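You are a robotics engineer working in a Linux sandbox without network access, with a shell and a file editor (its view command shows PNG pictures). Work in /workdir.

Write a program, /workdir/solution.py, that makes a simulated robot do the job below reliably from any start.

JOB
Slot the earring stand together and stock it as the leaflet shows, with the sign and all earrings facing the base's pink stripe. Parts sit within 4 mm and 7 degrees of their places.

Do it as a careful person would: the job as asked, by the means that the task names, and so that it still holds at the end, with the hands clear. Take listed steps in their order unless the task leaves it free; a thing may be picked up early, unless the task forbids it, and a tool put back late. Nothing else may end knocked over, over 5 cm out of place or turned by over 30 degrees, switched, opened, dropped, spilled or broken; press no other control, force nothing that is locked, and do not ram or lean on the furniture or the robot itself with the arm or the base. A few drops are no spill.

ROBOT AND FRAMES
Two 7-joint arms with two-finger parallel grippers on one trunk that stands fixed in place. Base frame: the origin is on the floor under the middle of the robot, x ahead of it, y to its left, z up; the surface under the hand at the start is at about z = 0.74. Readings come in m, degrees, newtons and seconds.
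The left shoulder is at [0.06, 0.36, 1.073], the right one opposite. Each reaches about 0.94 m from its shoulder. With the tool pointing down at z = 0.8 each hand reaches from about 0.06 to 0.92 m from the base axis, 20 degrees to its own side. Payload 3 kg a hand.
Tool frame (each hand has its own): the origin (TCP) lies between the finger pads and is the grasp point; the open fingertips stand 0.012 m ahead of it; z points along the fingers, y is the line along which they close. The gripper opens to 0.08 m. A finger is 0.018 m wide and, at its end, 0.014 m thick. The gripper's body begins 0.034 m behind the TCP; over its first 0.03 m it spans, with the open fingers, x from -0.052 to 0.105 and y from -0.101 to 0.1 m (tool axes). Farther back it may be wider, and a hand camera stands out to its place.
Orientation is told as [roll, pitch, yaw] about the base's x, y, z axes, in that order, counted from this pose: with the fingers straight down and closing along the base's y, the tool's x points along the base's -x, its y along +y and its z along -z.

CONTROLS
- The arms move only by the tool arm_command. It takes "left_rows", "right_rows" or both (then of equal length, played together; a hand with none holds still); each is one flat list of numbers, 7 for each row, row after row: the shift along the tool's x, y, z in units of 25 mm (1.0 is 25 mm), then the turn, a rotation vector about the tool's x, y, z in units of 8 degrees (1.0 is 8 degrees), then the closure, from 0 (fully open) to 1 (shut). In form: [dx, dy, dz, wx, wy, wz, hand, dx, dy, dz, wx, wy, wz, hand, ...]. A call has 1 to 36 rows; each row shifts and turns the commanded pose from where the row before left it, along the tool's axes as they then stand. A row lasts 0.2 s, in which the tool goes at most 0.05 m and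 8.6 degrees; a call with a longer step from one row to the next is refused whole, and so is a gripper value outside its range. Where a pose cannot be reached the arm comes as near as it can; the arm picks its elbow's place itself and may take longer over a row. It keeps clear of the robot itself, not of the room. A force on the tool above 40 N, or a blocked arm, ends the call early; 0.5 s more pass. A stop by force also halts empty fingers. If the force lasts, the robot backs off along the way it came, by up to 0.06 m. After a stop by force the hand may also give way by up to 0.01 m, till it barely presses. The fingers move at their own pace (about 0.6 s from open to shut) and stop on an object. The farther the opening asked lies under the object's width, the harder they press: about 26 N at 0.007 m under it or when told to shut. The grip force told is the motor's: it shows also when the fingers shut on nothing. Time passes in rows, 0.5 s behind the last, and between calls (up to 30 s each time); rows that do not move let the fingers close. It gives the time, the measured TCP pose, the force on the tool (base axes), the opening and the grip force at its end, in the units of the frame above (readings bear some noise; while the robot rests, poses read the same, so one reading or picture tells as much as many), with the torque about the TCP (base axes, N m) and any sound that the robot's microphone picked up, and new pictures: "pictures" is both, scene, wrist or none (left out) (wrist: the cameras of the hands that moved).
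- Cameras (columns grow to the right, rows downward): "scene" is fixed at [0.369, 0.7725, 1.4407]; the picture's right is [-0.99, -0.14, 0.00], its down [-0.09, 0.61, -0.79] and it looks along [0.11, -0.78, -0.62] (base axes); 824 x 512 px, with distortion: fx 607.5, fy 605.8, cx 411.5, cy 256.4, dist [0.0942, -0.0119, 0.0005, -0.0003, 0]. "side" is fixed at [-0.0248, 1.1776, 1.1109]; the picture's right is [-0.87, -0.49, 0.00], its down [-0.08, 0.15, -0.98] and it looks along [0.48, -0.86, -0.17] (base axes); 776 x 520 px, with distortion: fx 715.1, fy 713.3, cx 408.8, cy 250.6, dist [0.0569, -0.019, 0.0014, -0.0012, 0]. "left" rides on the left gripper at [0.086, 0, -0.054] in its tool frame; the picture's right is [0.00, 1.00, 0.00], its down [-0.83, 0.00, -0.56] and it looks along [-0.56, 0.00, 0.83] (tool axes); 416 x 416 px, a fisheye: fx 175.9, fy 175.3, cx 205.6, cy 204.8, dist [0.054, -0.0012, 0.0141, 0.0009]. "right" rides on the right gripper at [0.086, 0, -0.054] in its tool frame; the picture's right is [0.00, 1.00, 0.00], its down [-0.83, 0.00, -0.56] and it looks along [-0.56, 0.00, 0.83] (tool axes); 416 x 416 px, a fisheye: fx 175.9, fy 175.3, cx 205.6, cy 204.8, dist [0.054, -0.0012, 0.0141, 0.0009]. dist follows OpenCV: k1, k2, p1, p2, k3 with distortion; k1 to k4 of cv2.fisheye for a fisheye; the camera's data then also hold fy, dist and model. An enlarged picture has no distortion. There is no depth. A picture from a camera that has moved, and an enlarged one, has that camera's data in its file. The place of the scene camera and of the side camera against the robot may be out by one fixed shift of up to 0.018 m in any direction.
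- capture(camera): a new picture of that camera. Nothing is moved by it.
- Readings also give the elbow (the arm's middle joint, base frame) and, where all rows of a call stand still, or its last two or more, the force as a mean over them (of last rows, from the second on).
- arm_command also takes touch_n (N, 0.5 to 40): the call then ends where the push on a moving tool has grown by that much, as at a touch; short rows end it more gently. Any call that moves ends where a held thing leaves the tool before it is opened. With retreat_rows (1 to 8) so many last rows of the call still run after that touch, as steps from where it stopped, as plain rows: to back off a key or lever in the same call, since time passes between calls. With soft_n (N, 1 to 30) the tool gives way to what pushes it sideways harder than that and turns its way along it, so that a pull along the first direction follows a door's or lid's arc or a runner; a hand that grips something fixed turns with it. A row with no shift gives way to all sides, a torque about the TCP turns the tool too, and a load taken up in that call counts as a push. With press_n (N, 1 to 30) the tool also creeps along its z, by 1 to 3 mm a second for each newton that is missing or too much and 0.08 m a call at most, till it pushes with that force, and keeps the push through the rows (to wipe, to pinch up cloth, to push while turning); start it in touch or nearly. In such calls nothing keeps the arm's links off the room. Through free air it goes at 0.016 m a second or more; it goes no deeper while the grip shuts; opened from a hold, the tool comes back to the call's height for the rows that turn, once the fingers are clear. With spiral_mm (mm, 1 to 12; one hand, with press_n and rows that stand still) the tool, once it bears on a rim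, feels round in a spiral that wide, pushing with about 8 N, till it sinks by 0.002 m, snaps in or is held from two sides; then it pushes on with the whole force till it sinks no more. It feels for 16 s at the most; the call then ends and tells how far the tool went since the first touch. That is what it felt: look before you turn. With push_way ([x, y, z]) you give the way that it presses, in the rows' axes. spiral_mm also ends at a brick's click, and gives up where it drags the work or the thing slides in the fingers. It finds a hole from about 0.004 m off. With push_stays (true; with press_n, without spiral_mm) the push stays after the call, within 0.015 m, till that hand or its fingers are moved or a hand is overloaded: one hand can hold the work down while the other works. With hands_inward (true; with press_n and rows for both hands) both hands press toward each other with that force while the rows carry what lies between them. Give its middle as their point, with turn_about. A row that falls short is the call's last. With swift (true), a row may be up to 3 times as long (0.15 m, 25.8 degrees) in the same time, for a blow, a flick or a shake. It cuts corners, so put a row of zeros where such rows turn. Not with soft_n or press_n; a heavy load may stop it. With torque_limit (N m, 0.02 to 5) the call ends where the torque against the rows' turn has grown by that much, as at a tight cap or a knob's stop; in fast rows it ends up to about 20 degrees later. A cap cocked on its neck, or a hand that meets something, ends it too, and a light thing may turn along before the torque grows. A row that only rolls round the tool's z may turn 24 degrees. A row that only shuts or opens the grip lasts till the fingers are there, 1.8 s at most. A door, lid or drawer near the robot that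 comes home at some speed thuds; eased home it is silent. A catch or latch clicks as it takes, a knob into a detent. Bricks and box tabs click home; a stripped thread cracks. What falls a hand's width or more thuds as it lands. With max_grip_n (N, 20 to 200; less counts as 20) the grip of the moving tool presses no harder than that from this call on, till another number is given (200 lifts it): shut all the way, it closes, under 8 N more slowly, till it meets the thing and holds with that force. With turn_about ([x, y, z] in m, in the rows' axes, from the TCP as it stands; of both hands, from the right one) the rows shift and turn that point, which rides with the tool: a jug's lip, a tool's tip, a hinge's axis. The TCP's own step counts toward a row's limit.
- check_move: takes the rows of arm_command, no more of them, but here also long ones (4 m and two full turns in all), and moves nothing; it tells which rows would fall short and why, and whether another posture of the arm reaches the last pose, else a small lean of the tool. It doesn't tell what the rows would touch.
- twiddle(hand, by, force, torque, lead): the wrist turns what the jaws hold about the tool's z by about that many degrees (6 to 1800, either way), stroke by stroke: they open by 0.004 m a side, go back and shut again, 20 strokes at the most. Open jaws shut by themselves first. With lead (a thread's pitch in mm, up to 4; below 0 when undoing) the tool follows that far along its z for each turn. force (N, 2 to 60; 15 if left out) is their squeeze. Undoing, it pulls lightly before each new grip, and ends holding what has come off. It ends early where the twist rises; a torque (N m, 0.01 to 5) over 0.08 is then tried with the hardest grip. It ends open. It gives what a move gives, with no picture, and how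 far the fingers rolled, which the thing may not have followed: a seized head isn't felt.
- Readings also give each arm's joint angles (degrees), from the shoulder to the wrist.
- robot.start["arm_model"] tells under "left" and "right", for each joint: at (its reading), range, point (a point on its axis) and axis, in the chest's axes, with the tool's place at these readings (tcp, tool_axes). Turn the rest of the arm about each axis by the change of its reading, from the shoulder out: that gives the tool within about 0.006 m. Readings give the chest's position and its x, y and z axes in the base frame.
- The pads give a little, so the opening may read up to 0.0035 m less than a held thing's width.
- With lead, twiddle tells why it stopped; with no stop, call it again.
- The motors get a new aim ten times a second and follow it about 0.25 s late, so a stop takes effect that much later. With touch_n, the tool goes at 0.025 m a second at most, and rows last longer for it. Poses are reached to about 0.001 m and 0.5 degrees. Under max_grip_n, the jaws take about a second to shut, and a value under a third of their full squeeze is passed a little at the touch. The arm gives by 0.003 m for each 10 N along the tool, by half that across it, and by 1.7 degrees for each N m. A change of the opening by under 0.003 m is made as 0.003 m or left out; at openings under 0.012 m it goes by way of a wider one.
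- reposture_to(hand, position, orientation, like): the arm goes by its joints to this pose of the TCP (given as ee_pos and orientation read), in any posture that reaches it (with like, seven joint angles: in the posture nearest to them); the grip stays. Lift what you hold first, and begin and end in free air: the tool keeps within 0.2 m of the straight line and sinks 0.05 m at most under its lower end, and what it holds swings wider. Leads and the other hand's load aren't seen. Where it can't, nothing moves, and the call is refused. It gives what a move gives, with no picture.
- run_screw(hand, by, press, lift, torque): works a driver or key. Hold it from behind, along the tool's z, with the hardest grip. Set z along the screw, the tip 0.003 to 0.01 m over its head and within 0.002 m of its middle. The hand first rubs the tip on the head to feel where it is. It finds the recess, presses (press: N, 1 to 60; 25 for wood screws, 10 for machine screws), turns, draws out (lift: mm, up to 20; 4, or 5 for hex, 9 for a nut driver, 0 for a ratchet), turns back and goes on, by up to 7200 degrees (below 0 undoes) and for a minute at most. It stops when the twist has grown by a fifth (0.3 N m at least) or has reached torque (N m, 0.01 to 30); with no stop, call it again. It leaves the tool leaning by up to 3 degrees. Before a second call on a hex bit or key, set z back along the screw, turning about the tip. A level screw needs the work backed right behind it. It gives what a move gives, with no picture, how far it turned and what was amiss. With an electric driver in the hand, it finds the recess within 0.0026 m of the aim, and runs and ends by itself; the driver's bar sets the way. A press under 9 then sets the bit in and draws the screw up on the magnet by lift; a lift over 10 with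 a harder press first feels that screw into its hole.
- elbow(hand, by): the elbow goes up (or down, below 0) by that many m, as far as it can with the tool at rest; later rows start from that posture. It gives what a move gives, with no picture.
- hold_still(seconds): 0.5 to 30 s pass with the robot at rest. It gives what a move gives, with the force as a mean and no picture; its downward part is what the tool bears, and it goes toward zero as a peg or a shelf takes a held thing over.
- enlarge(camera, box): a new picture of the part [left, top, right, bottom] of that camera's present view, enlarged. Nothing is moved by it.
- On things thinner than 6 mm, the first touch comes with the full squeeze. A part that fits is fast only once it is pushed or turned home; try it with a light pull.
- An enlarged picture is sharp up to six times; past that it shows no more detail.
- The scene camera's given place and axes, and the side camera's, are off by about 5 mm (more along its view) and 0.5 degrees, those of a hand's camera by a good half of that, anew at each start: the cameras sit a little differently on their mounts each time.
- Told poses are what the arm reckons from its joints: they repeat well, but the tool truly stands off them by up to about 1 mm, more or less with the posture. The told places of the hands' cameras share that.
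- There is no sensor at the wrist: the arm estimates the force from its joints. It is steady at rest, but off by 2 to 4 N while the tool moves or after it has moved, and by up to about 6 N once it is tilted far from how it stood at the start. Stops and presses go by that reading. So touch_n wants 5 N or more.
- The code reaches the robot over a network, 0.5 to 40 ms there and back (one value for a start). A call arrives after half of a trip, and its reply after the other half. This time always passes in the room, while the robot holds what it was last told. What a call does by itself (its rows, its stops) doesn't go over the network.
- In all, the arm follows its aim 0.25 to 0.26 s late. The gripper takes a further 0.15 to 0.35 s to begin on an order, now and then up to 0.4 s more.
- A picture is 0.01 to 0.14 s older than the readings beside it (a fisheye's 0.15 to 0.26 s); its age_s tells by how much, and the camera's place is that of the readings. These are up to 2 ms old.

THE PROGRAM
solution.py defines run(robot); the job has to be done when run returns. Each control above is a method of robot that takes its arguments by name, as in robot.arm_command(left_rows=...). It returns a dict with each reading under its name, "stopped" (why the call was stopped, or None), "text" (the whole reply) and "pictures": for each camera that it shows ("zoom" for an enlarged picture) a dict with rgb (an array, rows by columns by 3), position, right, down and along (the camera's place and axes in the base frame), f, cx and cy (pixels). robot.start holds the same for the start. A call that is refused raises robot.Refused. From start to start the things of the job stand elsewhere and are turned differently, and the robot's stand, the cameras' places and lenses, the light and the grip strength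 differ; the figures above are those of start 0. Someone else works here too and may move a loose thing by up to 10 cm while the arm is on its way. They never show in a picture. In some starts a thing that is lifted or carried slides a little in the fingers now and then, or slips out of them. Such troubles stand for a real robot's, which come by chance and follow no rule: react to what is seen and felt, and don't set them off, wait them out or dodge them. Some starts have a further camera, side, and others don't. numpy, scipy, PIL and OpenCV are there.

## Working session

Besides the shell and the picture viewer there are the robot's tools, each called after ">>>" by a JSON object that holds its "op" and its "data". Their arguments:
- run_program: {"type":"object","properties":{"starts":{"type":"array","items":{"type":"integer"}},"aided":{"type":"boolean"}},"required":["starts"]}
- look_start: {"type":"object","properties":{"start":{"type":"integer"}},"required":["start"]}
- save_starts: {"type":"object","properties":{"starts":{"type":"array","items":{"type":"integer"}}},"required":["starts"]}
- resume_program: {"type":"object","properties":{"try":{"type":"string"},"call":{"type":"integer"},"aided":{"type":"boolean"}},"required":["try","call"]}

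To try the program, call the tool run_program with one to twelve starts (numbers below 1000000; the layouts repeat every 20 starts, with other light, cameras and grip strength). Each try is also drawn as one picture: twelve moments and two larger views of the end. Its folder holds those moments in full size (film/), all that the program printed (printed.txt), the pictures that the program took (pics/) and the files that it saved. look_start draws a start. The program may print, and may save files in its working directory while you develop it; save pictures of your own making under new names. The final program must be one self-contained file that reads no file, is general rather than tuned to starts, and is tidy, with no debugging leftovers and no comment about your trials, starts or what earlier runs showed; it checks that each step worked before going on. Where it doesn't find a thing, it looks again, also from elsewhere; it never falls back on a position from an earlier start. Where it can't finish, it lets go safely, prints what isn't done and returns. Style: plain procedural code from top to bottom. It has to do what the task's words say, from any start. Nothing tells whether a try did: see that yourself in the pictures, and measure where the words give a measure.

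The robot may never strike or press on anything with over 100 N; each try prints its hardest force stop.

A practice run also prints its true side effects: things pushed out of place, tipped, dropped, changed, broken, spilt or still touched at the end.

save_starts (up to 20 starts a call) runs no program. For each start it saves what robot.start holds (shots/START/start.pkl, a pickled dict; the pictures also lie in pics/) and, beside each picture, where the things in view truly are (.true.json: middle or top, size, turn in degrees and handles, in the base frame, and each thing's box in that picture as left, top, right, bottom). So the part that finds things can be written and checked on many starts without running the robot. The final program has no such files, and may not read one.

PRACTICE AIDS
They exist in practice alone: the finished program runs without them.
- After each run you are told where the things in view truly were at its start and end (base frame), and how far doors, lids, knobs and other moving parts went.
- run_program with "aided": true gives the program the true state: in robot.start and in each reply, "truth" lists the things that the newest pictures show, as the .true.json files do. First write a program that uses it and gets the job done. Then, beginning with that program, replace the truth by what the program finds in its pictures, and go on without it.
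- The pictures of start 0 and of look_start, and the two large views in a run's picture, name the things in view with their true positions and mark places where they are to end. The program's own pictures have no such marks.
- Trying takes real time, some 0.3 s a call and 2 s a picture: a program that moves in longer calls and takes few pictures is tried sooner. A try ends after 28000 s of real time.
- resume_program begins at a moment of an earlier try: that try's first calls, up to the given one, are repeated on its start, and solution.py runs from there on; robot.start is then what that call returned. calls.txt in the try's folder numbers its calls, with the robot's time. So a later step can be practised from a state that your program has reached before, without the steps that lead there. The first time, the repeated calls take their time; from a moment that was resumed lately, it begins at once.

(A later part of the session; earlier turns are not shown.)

>>> {"op": "run_program", "data": {"starts": [160,161,162,163,164,165,166,167,168,169]}}

```text
start 160: the program ran to its end; ended at 560 s after 448 calls; force stops 0; side effects: none; picture: runs/033_start160/film.png
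truly, at the start (base frame, m): stand base middle [0.489, -0.088, 0.75], turned -88.0 degrees; stepped side middle [0.489, -0.438, 0.839], turned -89.0 degrees; stepped side middle [0.49, -0.488, 0.839], turned -89.0 degrees; teal display card middle [0.428, -0.277, 0.777], turned -89.0 degrees; purple display card middle [0.429, -0.332, 0.777], turned -89.0 degrees; yellow display card middle [0.43, -0.387, 0.777], turned -89.0 degrees; yellow display card middle [0.478, -0.276, 0.777], turned -89.0 degrees; teal display card middle [0.479, -0.331, 0.777], turned -89.0 degrees; purple display card middle [0.48, -0.386, 0.777], turned -89.0 degrees; purple display card middle [0.528, -0.275, 0.777], turned -89.0 degrees; yellow display card middle [0.529, -0.33, 0.777], turned -89.0 degrees; teal display card middle [0.53, -0.385, 0.777], turned -89.0 degrees; card rail middle [0.368, 0.175, 0.761], turned -82.0 degrees; card rail middle [0.422, 0.183, 0.761], turned -82.0 degrees; card rail middle [0.477, 0.191, 0.761], turned -82.0 degrees; header sign middle [0.531, 0.199, 0.77], turned -82.0 degrees
truly, at the end (base frame, m): stand base middle [0.489, -0.088, 0.75], turned -88.0 degrees; stepped side middle [0.496, -0.003, 0.841], turned -88.0 degrees; stepped side middle [0.501, -0.173, 0.841], turned -88.0 degrees; teal display card middle [0.487, -0.14, 0.849], turned -88.0 degrees; purple display card middle [0.533, -0.139, 0.884], turned -88.0 degrees; yellow display card middle [0.445, -0.142, 0.814], turned -88.0 degrees; yellow display card middle [0.442, -0.09, 0.814], turned -88.0 degrees; teal display card middle [0.486, -0.088, 0.849], turned -88.0 degrees; purple display card middle [0.531, -0.087, 0.884], turned -88.0 degrees; purple display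 card middle [0.53, -0.035, 0.884], turned -88.0 degrees; yellow display card middle [0.441, -0.038, 0.814], turned -88.0 degrees; teal display card middle [0.488, -0.036, 0.849], turned -88.0 degrees; card rail middle [0.53, -0.087, 0.857], turned -88.0 degrees; card rail middle [0.488, -0.088, 0.822], turned -88.0 degrees; card rail middle [0.444, -0.09, 0.787], turned -88.0 degrees; header sign middle [0.561, -0.086, 0.931], turned -88.0 degrees

start 161: the program ran to its end; ended at 561 s after 441 calls; force stops 0; side effects: none; picture: runs/033_start161/film.png
truly, at the start (base frame, m): stand base middle [0.501, -0.047, 0.75], turned -96.0 degrees; stepped side middle [0.483, -0.392, 0.839], turned -85.0 degrees; stepped side middle [0.487, -0.441, 0.839], turned -85.0 degrees; teal display card middle [0.41, -0.236, 0.777], turned -85.0 degrees; purple display card middle [0.415, -0.29, 0.777], turned -85.0 degrees; yellow display card middle [0.42, -0.345, 0.777], turned -85.0 degrees; yellow display card middle [0.46, -0.231, 0.777], turned -85.0 degrees; teal display card middle [0.465, -0.286, 0.777], turned -85.0 degrees; purple display card middle [0.47, -0.341, 0.777], turned -85.0 degrees; purple display card middle [0.51, -0.226, 0.777], turned -85.0 degrees; yellow display card middle [0.515, -0.281, 0.777], turned -85.0 degrees; teal display card middle [0.52, -0.336, 0.777], turned -85.0 degrees; card rail middle [0.374, 0.256, 0.761], turned -98.0 degrees; card rail middle [0.428, 0.248, 0.761], turned -98.0 degrees; card rail middle [0.483, 0.241, 0.761], turned -98.0 degrees; header sign middle [0.537, 0.233, 0.77], turned -98.0 degrees
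truly, at the end (base frame, m): stand base middle [0.501, -0.047, 0.75], turned -96.0 degrees; stepped side middle [0.519, 0.036, 0.841], turned -96.0 degrees; stepped side middle [0.5, -0.133, 0.841], turned -96.0 degrees; teal display card middle [0.493, -0.099, 0.849], turned -96.0 degrees; purple display card middle [0.536, -0.104, 0.884], turned -96.0 degrees; yellow display card middle [0.45, -0.094, 0.814], turned -96.0 degrees; yellow display card middle [0.454, -0.042, 0.814], turned -96.0 degrees; teal display card middle [0.497, -0.047, 0.849], turned -96.0 degrees; purple display card middle [0.542, -0.052, 0.884], turned -96.0 degrees; purple display card middle [0.548, 0.0, 0.884], turned -96.0 degrees; yellow display card middle [0.459, 0.009, 0.814], turned -96.0 degrees; teal display card middle [0.503, 0.004, 0.849], turned -96.0 degrees; card rail middle [0.541, -0.052, 0.857], turned -96.0 degrees; card rail middle [0.499, -0.047, 0.822], turned -96.0 degrees; card rail middle [0.455, -0.043, 0.787], turned -96.0 degrees; header sign middle [0.572, -0.055, 0.931], turned -96.0 degrees

start 162: the program ran to its end; ended at 567 s after 451 calls; force stops 0; side effects: none; picture: runs/033_start162/film.png
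truly, at the start (base frame, m): stand base middle [0.402, -0.028, 0.75], turned -75.0 degrees; stepped side middle [0.464, -0.391, 0.839], turned -81.0 degrees; stepped side middle [0.473, -0.441, 0.839], turned -81.0 degrees; teal display card middle [0.38, -0.241, 0.777], turned -81.0 degrees; purple display card middle [0.39, -0.295, 0.777], turned -81.0 degrees; yellow display card middle [0.399, -0.35, 0.777], turned -81.0 degrees; yellow display card middle [0.43, -0.233, 0.777], turned -81.0 degrees; teal display card middle [0.439, -0.287, 0.777], turned -81.0 degrees; purple display card middle [0.448, -0.341, 0.777], turned -81.0 degrees; purple display card middle [0.479, -0.225, 0.777], turned -81.0 degrees; yellow display card middle [0.488, -0.279, 0.777], turned -81.0 degrees; teal display card middle [0.497, -0.333, 0.777], turned -81.0 degrees; card rail middle [0.353, 0.261, 0.761], turned -82.0 degrees; card rail middle [0.407, 0.269, 0.761], turned -82.0 degrees; card rail middle [0.464, 0.251, 0.761], turned 99.0 degrees; header sign middle [0.516, 0.284, 0.77], turned -82.0 degrees
truly, at the end (base frame, m): stand base middle [0.402, -0.028, 0.75], turned -75.0 degrees; stepped side middle [0.388, 0.057, 0.841], turned -74.0 degrees; stepped side middle [0.434, -0.107, 0.841], turned -75.0 degrees; teal display card middle [0.412, -0.079, 0.849], turned -75.0 degrees; purple display card middle [0.456, -0.067, 0.884], turned -75.0 degrees; yellow display card middle [0.372, -0.091, 0.814], turned -75.0 degrees; yellow display card middle [0.343, 0.009, 0.814], turned -75.0 degrees; teal display card middle [0.385, 0.022, 0.849], turned -75.0 degrees; purple display card middle [0.429, 0.033, 0.884], turned -75.0 degrees; purple display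 card middle [0.443, -0.016, 0.884], turned -75.0 degrees; yellow display card middle [0.357, -0.041, 0.814], turned -75.0 degrees; teal display card middle [0.398, -0.028, 0.849], turned -75.0 degrees; card rail middle [0.4, -0.028, 0.822], turned -75.0 degrees; card rail middle [0.441, -0.017, 0.857], turned -75.0 degrees; card rail middle [0.358, -0.04, 0.787], turned 105.0 degrees; header sign middle [0.472, -0.009, 0.931], turned -75.0 degrees

start 163: the program ran to its end; ended at 663 s after 518 calls; force stops 0; side effects: none; picture: runs/033_start163/film.png
truly, at the start (base frame, m): stand base middle [0.391, -0.006, 0.75], turned 178.0 degrees; stepped side middle [0.441, -0.393, 0.839], turned -82.0 degrees; stepped side middle [0.448, -0.443, 0.839], turned -82.0 degrees; teal display card middle [0.361, -0.241, 0.777], turned -82.0 degrees; purple display card middle [0.369, -0.295, 0.777], turned -82.0 degrees; yellow display card middle [0.376, -0.35, 0.777], turned -82.0 degrees; yellow display card middle [0.411, -0.234, 0.777], turned -82.0 degrees; teal display card middle [0.418, -0.288, 0.777], turned -82.0 degrees; purple display card middle [0.426, -0.343, 0.777], turned -82.0 degrees; purple display card middle [0.46, -0.227, 0.777], turned -82.0 degrees; yellow display card middle [0.468, -0.281, 0.777], turned -82.0 degrees; teal display card middle [0.475, -0.336, 0.777], turned -82.0 degrees; card rail middle [0.318, 0.225, 0.761], turned -85.0 degrees; card rail middle [0.373, 0.23, 0.761], turned -85.0 degrees; card rail middle [0.427, 0.236, 0.761], turned -85.0 degrees; header sign middle [0.482, 0.241, 0.77], turned -85.0 degrees
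truly, at the end (base frame, m): stand base middle [0.391, -0.006, 0.75], turned 178.0 degrees; stepped side middle [0.475, -0.018, 0.841], turned 178.0 degrees; stepped side middle [0.305, -0.013, 0.841], turned 178.0 degrees; teal display card middle [0.338, -0.001, 0.849], turned 178.0 degrees; purple display card middle [0.337, -0.045, 0.884], turned 178.0 degrees; yellow display card middle [0.339, 0.041, 0.814], turned 178.0 degrees; yellow display card middle [0.444, 0.039, 0.814], turned 178.0 degrees; teal display card middle [0.442, -0.005, 0.849], turned 178.0 degrees; purple display card middle [0.44, -0.048, 0.884], turned 178.0 degrees; purple display card middle [0.389, -0.047, 0.884], turned 178.0 degrees; yellow display card middle [0.392, 0.041, 0.814], turned 178.0 degrees; teal display card middle [0.39, -0.003, 0.849], turned 178.0 degrees; card rail middle [0.392, 0.039, 0.787], turned -2.0 degrees; card rail middle [0.39, -0.005, 0.822], turned 178.0 degrees; card rail middle [0.389, -0.047, 0.857], turned -2.0 degrees; header sign middle [0.389, -0.078, 0.931], turned 178.0 degrees

start 164: the program ran to its end; ended at 657 s after 505 calls; force stops 0; side effects: none; picture: runs/033_start164/film.png
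truly, at the start (base frame, m): stand base middle [0.59, -0.049, 0.75], turned 168.0 degrees; stepped side middle [0.639, -0.387, 0.839], turned -90.0 degrees; stepped side middle [0.639, -0.437, 0.839], turned -90.0 degrees; teal display card middle [0.581, -0.225, 0.777], turned -90.0 degrees; purple display card middle [0.581, -0.28, 0.777], turned -90.0 degrees; yellow display card middle [0.581, -0.335, 0.777], turned -90.0 degrees; yellow display card middle [0.631, -0.225, 0.777], turned -90.0 degrees; teal display card middle [0.631, -0.28, 0.777], turned -90.0 degrees; purple display card middle [0.631, -0.335, 0.777], turned -90.0 degrees; purple display card middle [0.681, -0.225, 0.777], turned -90.0 degrees; yellow display card middle [0.681, -0.28, 0.777], turned -90.0 degrees; teal display card middle [0.681, -0.335, 0.777], turned -90.0 degrees; card rail middle [0.523, 0.229, 0.761], turned -97.0 degrees; card rail middle [0.577, 0.189, 0.761], turned 79.0 degrees; card rail middle [0.632, 0.215, 0.761], turned -97.0 degrees; header sign middle [0.687, 0.209, 0.77], turned -97.0 degrees
truly, at the end (base frame, m): stand base middle [0.59, -0.049, 0.75], turned 168.0 degrees; stepped side middle [0.672, -0.075, 0.841], turned 169.0 degrees; stepped side middle [0.505, -0.041, 0.841], turned 168.0 degrees; teal display card middle [0.591, -0.045, 0.849], turned 168.0 degrees; purple display card middle [0.583, -0.09, 0.884], turned 168.0 degrees; yellow display card middle [0.6, -0.002, 0.814], turned 168.0 degrees; yellow display card middle [0.651, -0.013, 0.814], turned 168.0 degrees; teal display card middle [0.641, -0.056, 0.849], turned 168.0 degrees; purple display card middle [0.633, -0.1, 0.884], turned 168.0 degrees; purple display card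 middle [0.531, -0.079, 0.884], turned 168.0 degrees; yellow display card middle [0.549, 0.006, 0.814], turned 168.0 degrees; teal display card middle [0.54, -0.035, 0.849], turned 168.0 degrees; card rail middle [0.583, -0.089, 0.857], turned 168.0 degrees; card rail middle [0.6, -0.004, 0.787], turned -12.0 degrees; card rail middle [0.59, -0.047, 0.822], turned 168.0 degrees; header sign middle [0.576, -0.12, 0.931], turned 168.0 degrees

start 165: the program ran to its end; ended at 552 s after 431 calls; force stops 0; side effects: none; picture: runs/033_start165/film.png
truly, at the start (base frame, m): stand base middle [0.632, -0.039, 0.75], turned -88.0 degrees; stepped side middle [0.631, -0.387, 0.839], turned -91.0 degrees; stepped side middle [0.63, -0.437, 0.839], turned -91.0 degrees; teal display card middle [0.576, -0.224, 0.777], turned -91.0 degrees; purple display card middle [0.575, -0.279, 0.777], turned -91.0 degrees; yellow display card middle [0.574, -0.334, 0.777], turned -91.0 degrees; yellow display card middle [0.626, -0.225, 0.777], turned -91.0 degrees; teal display card middle [0.625, -0.28, 0.777], turned -91.0 degrees; purple display card middle [0.624, -0.335, 0.777], turned -91.0 degrees; purple display card middle [0.676, -0.226, 0.777], turned -91.0 degrees; yellow display card middle [0.675, -0.281, 0.777], turned -91.0 degrees; teal display card middle [0.674, -0.336, 0.777], turned -91.0 degrees; card rail middle [0.511, 0.262, 0.761], turned 55.0 degrees; card rail middle [0.585, 0.24, 0.761], turned -105.0 degrees; card rail middle [0.651, 0.243, 0.761], turned -98.0 degrees; header sign middle [0.691, 0.212, 0.77], turned -105.0 degrees
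truly, at the end (base frame, m): stand base middle [0.632, -0.039, 0.75], turned -88.0 degrees; stepped side middle [0.639, 0.047, 0.841], turned -88.0 degrees; stepped side middle [0.643, -0.123, 0.841], turned -88.0 degrees; teal display card middle [0.628, -0.039, 0.849], turned -88.0 degrees; purple display card middle [0.673, -0.038, 0.884], turned -88.0 degrees; yellow display card middle [0.584, -0.041, 0.814], turned -89.0 degrees; yellow display card middle [0.583, 0.011, 0.814], turned -89.0 degrees; teal display card middle [0.626, 0.013, 0.849], turned -88.0 degrees; purple display card middle [0.672, 0.014, 0.884], turned -88.0 degrees; purple display card middle [0.673, -0.09, 0.884], turned -88.0 degrees; yellow display card middle [0.587, -0.092, 0.814], turned -89.0 degrees; teal display card middle [0.629, -0.091, 0.849], turned -88.0 degrees; card rail middle [0.586, -0.04, 0.787], turned 91.0 degrees; card rail middle [0.63, -0.039, 0.822], turned -88.0 degrees; card rail middle [0.672, -0.038, 0.857], turned -88.0 degrees; header sign middle [0.704, -0.036, 0.931], turned -88.0 degrees

start 166: the program ran to its end; ended at 626 s after 489 calls; force stops 0; side effects: none; picture: runs/033_start166/film.png
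truly, at the start (base frame, m): stand base middle [0.442, -0.106, 0.75], turned -91.0 degrees; stepped side middle [0.418, -0.485, 0.839], turned -93.0 degrees; stepped side middle [0.416, -0.535, 0.839], turned -93.0 degrees; teal display card middle [0.369, -0.32, 0.777], turned -93.0 degrees; purple display card middle [0.366, -0.375, 0.777], turned -93.0 degrees; yellow display card middle [0.363, -0.43, 0.777], turned -93.0 degrees; yellow display card middle [0.419, -0.323, 0.777], turned -93.0 degrees; teal display card middle [0.416, -0.378, 0.777], turned -93.0 degrees; purple display card middle [0.413, -0.433, 0.777], turned -93.0 degrees; purple display card middle [0.469, -0.325, 0.777], turned -93.0 degrees; yellow display card middle [0.466, -0.38, 0.777], turned -93.0 degrees; teal display card middle [0.463, -0.435, 0.777], turned -93.0 degrees; card rail middle [0.35, 0.145, 0.761], turned -81.0 degrees; card rail middle [0.404, 0.154, 0.761], turned -81.0 degrees; card rail middle [0.459, 0.163, 0.761], turned -81.0 degrees; header sign middle [0.513, 0.171, 0.77], turned -81.0 degrees
truly, at the end (base frame, m): stand base middle [0.442, -0.106, 0.75], turned -91.0 degrees; stepped side middle [0.453, -0.021, 0.841], turned -91.0 degrees; stepped side middle [0.449, -0.191, 0.841], turned -91.0 degrees; teal display card middle [0.439, -0.158, 0.849], turned -91.0 degrees; purple display card middle [0.481, -0.16, 0.884], turned -91.0 degrees; yellow display card middle [0.395, -0.157, 0.814], turned -91.0 degrees; yellow display card middle [0.395, -0.053, 0.814], turned -91.0 degrees; teal display card middle [0.442, -0.054, 0.849], turned -91.0 degrees; purple display card middle [0.483, -0.056, 0.884], turned -91.0 degrees; purple display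 card middle [0.483, -0.107, 0.884], turned -91.0 degrees; yellow display card middle [0.394, -0.106, 0.814], turned -91.0 degrees; teal display card middle [0.441, -0.106, 0.849], turned -91.0 degrees; card rail middle [0.482, -0.107, 0.857], turned -91.0 degrees; card rail middle [0.44, -0.106, 0.822], turned -91.0 degrees; card rail middle [0.396, -0.105, 0.787], turned -91.0 degrees; header sign middle [0.513, -0.108, 0.931], turned -91.0 degrees

start 167: the program ran to its end; ended at 585 s after 460 calls; force stops 0; side effects: none; picture: runs/033_start167/film.png
truly, at the start (base frame, m): stand base middle [0.415, 0.006, 0.75], turned -92.0 degrees; stepped side middle [0.439, -0.337, 0.839], turned -90.0 degrees; stepped side middle [0.439, -0.387, 0.839], turned -90.0 degrees; teal display card middle [0.381, -0.175, 0.777], turned -90.0 degrees; purple display card middle [0.381, -0.23, 0.777], turned -90.0 degrees; yellow display card middle [0.381, -0.285, 0.777], turned -90.0 degrees; yellow display card middle [0.431, -0.175, 0.777], turned -90.0 degrees; teal display card middle [0.431, -0.23, 0.777], turned -90.0 degrees; purple display card middle [0.431, -0.285, 0.777], turned -90.0 degrees; purple display card middle [0.481, -0.175, 0.777], turned -90.0 degrees; yellow display card middle [0.481, -0.23, 0.777], turned -90.0 degrees; teal display card middle [0.481, -0.285, 0.777], turned -90.0 degrees; card rail middle [0.313, 0.245, 0.757], turned 88.0 degrees; card rail middle [0.406, 0.291, 0.761], turned -85.0 degrees; card rail middle [0.461, 0.296, 0.761], turned -85.0 degrees; header sign middle [0.515, 0.301, 0.77], turned -85.0 degrees
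truly, at the end (base frame, m): stand base middle [0.415, 0.006, 0.75], turned -92.0 degrees; stepped side middle [0.427, 0.091, 0.841], turned -92.0 degrees; stepped side middle [0.42, -0.079, 0.841], turned -92.0 degrees; teal display card middle [0.409, -0.046, 0.849], turned -92.0 degrees; purple display card middle [0.454, -0.047, 0.884], turned -92.0 degrees; yellow display card middle [0.367, -0.045, 0.814], turned -92.0 degrees; yellow display card middle [0.369, 0.007, 0.814], turned -92.0 degrees; teal display card middle [0.413, 0.058, 0.849], turned -92.0 degrees; purple display card middle [0.459, 0.056, 0.884], turned -92.0 degrees; purple display card middle [0.457, 0.004, 0.884], turned -92.0 degrees; yellow display card middle [0.372, 0.059, 0.814], turned -92.0 degrees; teal display card middle [0.411, 0.006, 0.849], turned -92.0 degrees; card rail middle [0.455, 0.005, 0.857], turned -92.0 degrees; card rail middle [0.369, 0.008, 0.787], turned -92.0 degrees; card rail middle [0.413, 0.006, 0.822], turned -92.0 degrees; header sign middle [0.487, 0.003, 0.931], turned -92.0 degrees

start 168: the program ran to its end; ended at 581 s after 461 calls; force stops 0; side effects: none; picture: runs/033_start168/film.png
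truly, at the start (base frame, m): stand base middle [0.435, -0.08, 0.75], turned -96.0 degrees; stepped side middle [0.417, -0.436, 0.839], turned -85.0 degrees; stepped side middle [0.421, -0.486, 0.839], turned -85.0 degrees; teal display card middle [0.345, -0.28, 0.777], turned -85.0 degrees; purple display card middle [0.35, -0.335, 0.777], turned -85.0 degrees; yellow display card middle [0.355, -0.39, 0.777], turned -85.0 degrees; yellow display card middle [0.395, -0.276, 0.777], turned -85.0 degrees; teal display card middle [0.4, -0.33, 0.777], turned -85.0 degrees; purple display card middle [0.404, -0.385, 0.777], turned -85.0 degrees; purple display card middle [0.445, -0.271, 0.777], turned -85.0 degrees; yellow display card middle [0.45, -0.326, 0.777], turned -85.0 degrees; teal display card middle [0.454, -0.381, 0.777], turned -85.0 degrees; card rail middle [0.329, 0.214, 0.761], turned -96.0 degrees; card rail middle [0.384, 0.208, 0.761], turned -96.0 degrees; card rail middle [0.438, 0.202, 0.761], turned -96.0 degrees; header sign middle [0.493, 0.197, 0.77], turned -96.0 degrees
truly, at the end (base frame, m): stand base middle [0.435, -0.08, 0.75], turned -96.0 degrees; stepped side middle [0.454, 0.003, 0.841], turned -96.0 degrees; stepped side middle [0.435, -0.166, 0.841], turned -96.0 degrees; teal display card middle [0.426, -0.132, 0.849], turned -96.0 degrees; purple display card middle [0.471, -0.137, 0.884], turned -96.0 degrees; yellow display card middle [0.384, -0.127, 0.814], turned -96.0 degrees; yellow display card middle [0.395, -0.023, 0.814], turned -96.0 degrees; teal display card middle [0.438, -0.028, 0.849], turned -96.0 degrees; purple display card middle [0.482, -0.034, 0.884], turned -96.0 degrees; purple display card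 middle [0.477, -0.085, 0.884], turned -96.0 degrees; yellow display card middle [0.388, -0.075, 0.814], turned -96.0 degrees; teal display card middle [0.432, -0.079, 0.849], turned -96.0 degrees; card rail middle [0.39, -0.075, 0.787], turned -96.0 degrees; card rail middle [0.434, -0.08, 0.822], turned -96.0 degrees; card rail middle [0.476, -0.085, 0.857], turned -96.0 degrees; header sign middle [0.507, -0.088, 0.931], turned -96.0 degrees

start 169: the program ran to its end; ended at 617 s after 497 calls; force stops 0; side effects: none; picture: runs/033_start169/film.png
truly, at the start (base frame, m): stand base middle [0.425, -0.032, 0.75], turned -97.0 degrees; stepped side middle [0.444, -0.386, 0.839], turned -87.0 degrees; stepped side middle [0.446, -0.435, 0.839], turned -87.0 degrees; teal display card middle [0.379, -0.226, 0.777], turned -87.0 degrees; purple display card middle [0.381, -0.281, 0.777], turned -87.0 degrees; yellow display card middle [0.384, -0.336, 0.777], turned -87.0 degrees; yellow display card middle [0.429, -0.224, 0.777], turned -87.0 degrees; teal display card middle [0.431, -0.279, 0.777], turned -87.0 degrees; purple display card middle [0.434, -0.334, 0.777], turned -87.0 degrees; purple display card middle [0.479, -0.222, 0.777], turned -87.0 degrees; yellow display card middle [0.481, -0.277, 0.777], turned -87.0 degrees; teal display card middle [0.484, -0.332, 0.777], turned -87.0 degrees; card rail middle [0.34, 0.242, 0.761], turned -95.0 degrees; card rail middle [0.395, 0.237, 0.761], turned -95.0 degrees; card rail middle [0.45, 0.231, 0.761], turned -95.0 degrees; header sign middle [0.504, 0.226, 0.77], turned -95.0 degrees
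truly, at the end (base frame, m): stand base middle [0.425, -0.032, 0.75], turned -97.0 degrees; stepped side middle [0.444, 0.051, 0.841], turned -96.0 degrees; stepped side middle [0.424, -0.118, 0.841], turned -97.0 degrees; teal display card middle [0.417, -0.084, 0.849], turned -97.0 degrees; purple display card middle [0.459, -0.088, 0.884], turned -97.0 degrees; yellow display card middle [0.373, -0.08, 0.814], turned -97.0 degrees; yellow display card middle [0.384, 0.025, 0.814], turned -97.0 degrees; teal display card middle [0.427, 0.019, 0.849], turned -97.0 degrees; purple display card middle [0.472, 0.015, 0.884], turned -97.0 degrees; purple display card middle [0.465, -0.037, 0.884], turned -97.0 degrees; yellow display card middle [0.378, -0.027, 0.814], turned -97.0 degrees; teal display card middle [0.421, -0.033, 0.849], turned -97.0 degrees; card rail middle [0.38, -0.028, 0.787], turned -97.0 degrees; card rail middle [0.423, -0.032, 0.822], turned -97.0 degrees; card rail middle [0.465, -0.037, 0.857], turned -97.0 degrees; header sign middle [0.496, -0.041, 0.931], turned -97.0 degrees
```

```bash
cd /workdir; ls runs/033_start163 runs/033_start163/film; for d in runs/033_*; do echo $d $(wc -c < $d/printed.txt); done; head -c 600 runs/033_start163/calls.txt; df -h /workdir | tail -1
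```

```text
runs/033_start163:
calls.txt
film
film.png
pics
printed.txt
solution.py

runs/033_start163/film:
00_0s.png
01_35s.png
02_60s.png
03_94s.png
04_130s.png
05_163s.png
06_207s.png
07_260s.png
08_326s.png
09_448s.png
10_555s.png
11_663s.png
runs/033_start160 0
runs/033_start161 0
runs/033_start162 0
runs/033_start163 0
runs/033_start164 0
runs/033_start165 0
runs/033_start166 0
runs/033_start167 0
runs/033_start168 0
runs/033_start169 0
1 1.3 s arm_command
2 2.0 s arm_command
3 3.8 s arm_command
4 4.8 s elbow
5 6.1 s arm_command
6 7.1 s hold_still
7 7.1 s enlarge
8 9.4 s arm_command
9 10.1 s arm_command
10 11.1 s hold_still
11 11.1 s enlarge
12 11.2 s enlarge
13 11.2 s enlarge
14 11.2 s enlarge
15 28.7 s arm_command
16 30.0 s arm_command
17 31.1 s arm_command
18 32.2 s arm_command
19 33.2 s hold_still
20 33.2 s enlarge
21 34.9 s arm_command
22 35.9 s hold_still
23 35.9 s enlarge
24 37.5 s arm_command
25 38.8 s arm_command
26 39.8 s hold_still
27 39.8 s enlarge
28 41.5 s arm_command
29 43.0 s arm_command
30 44.3 s arm_command
/dev/vda        252G  9.4G   72G  12% /
```

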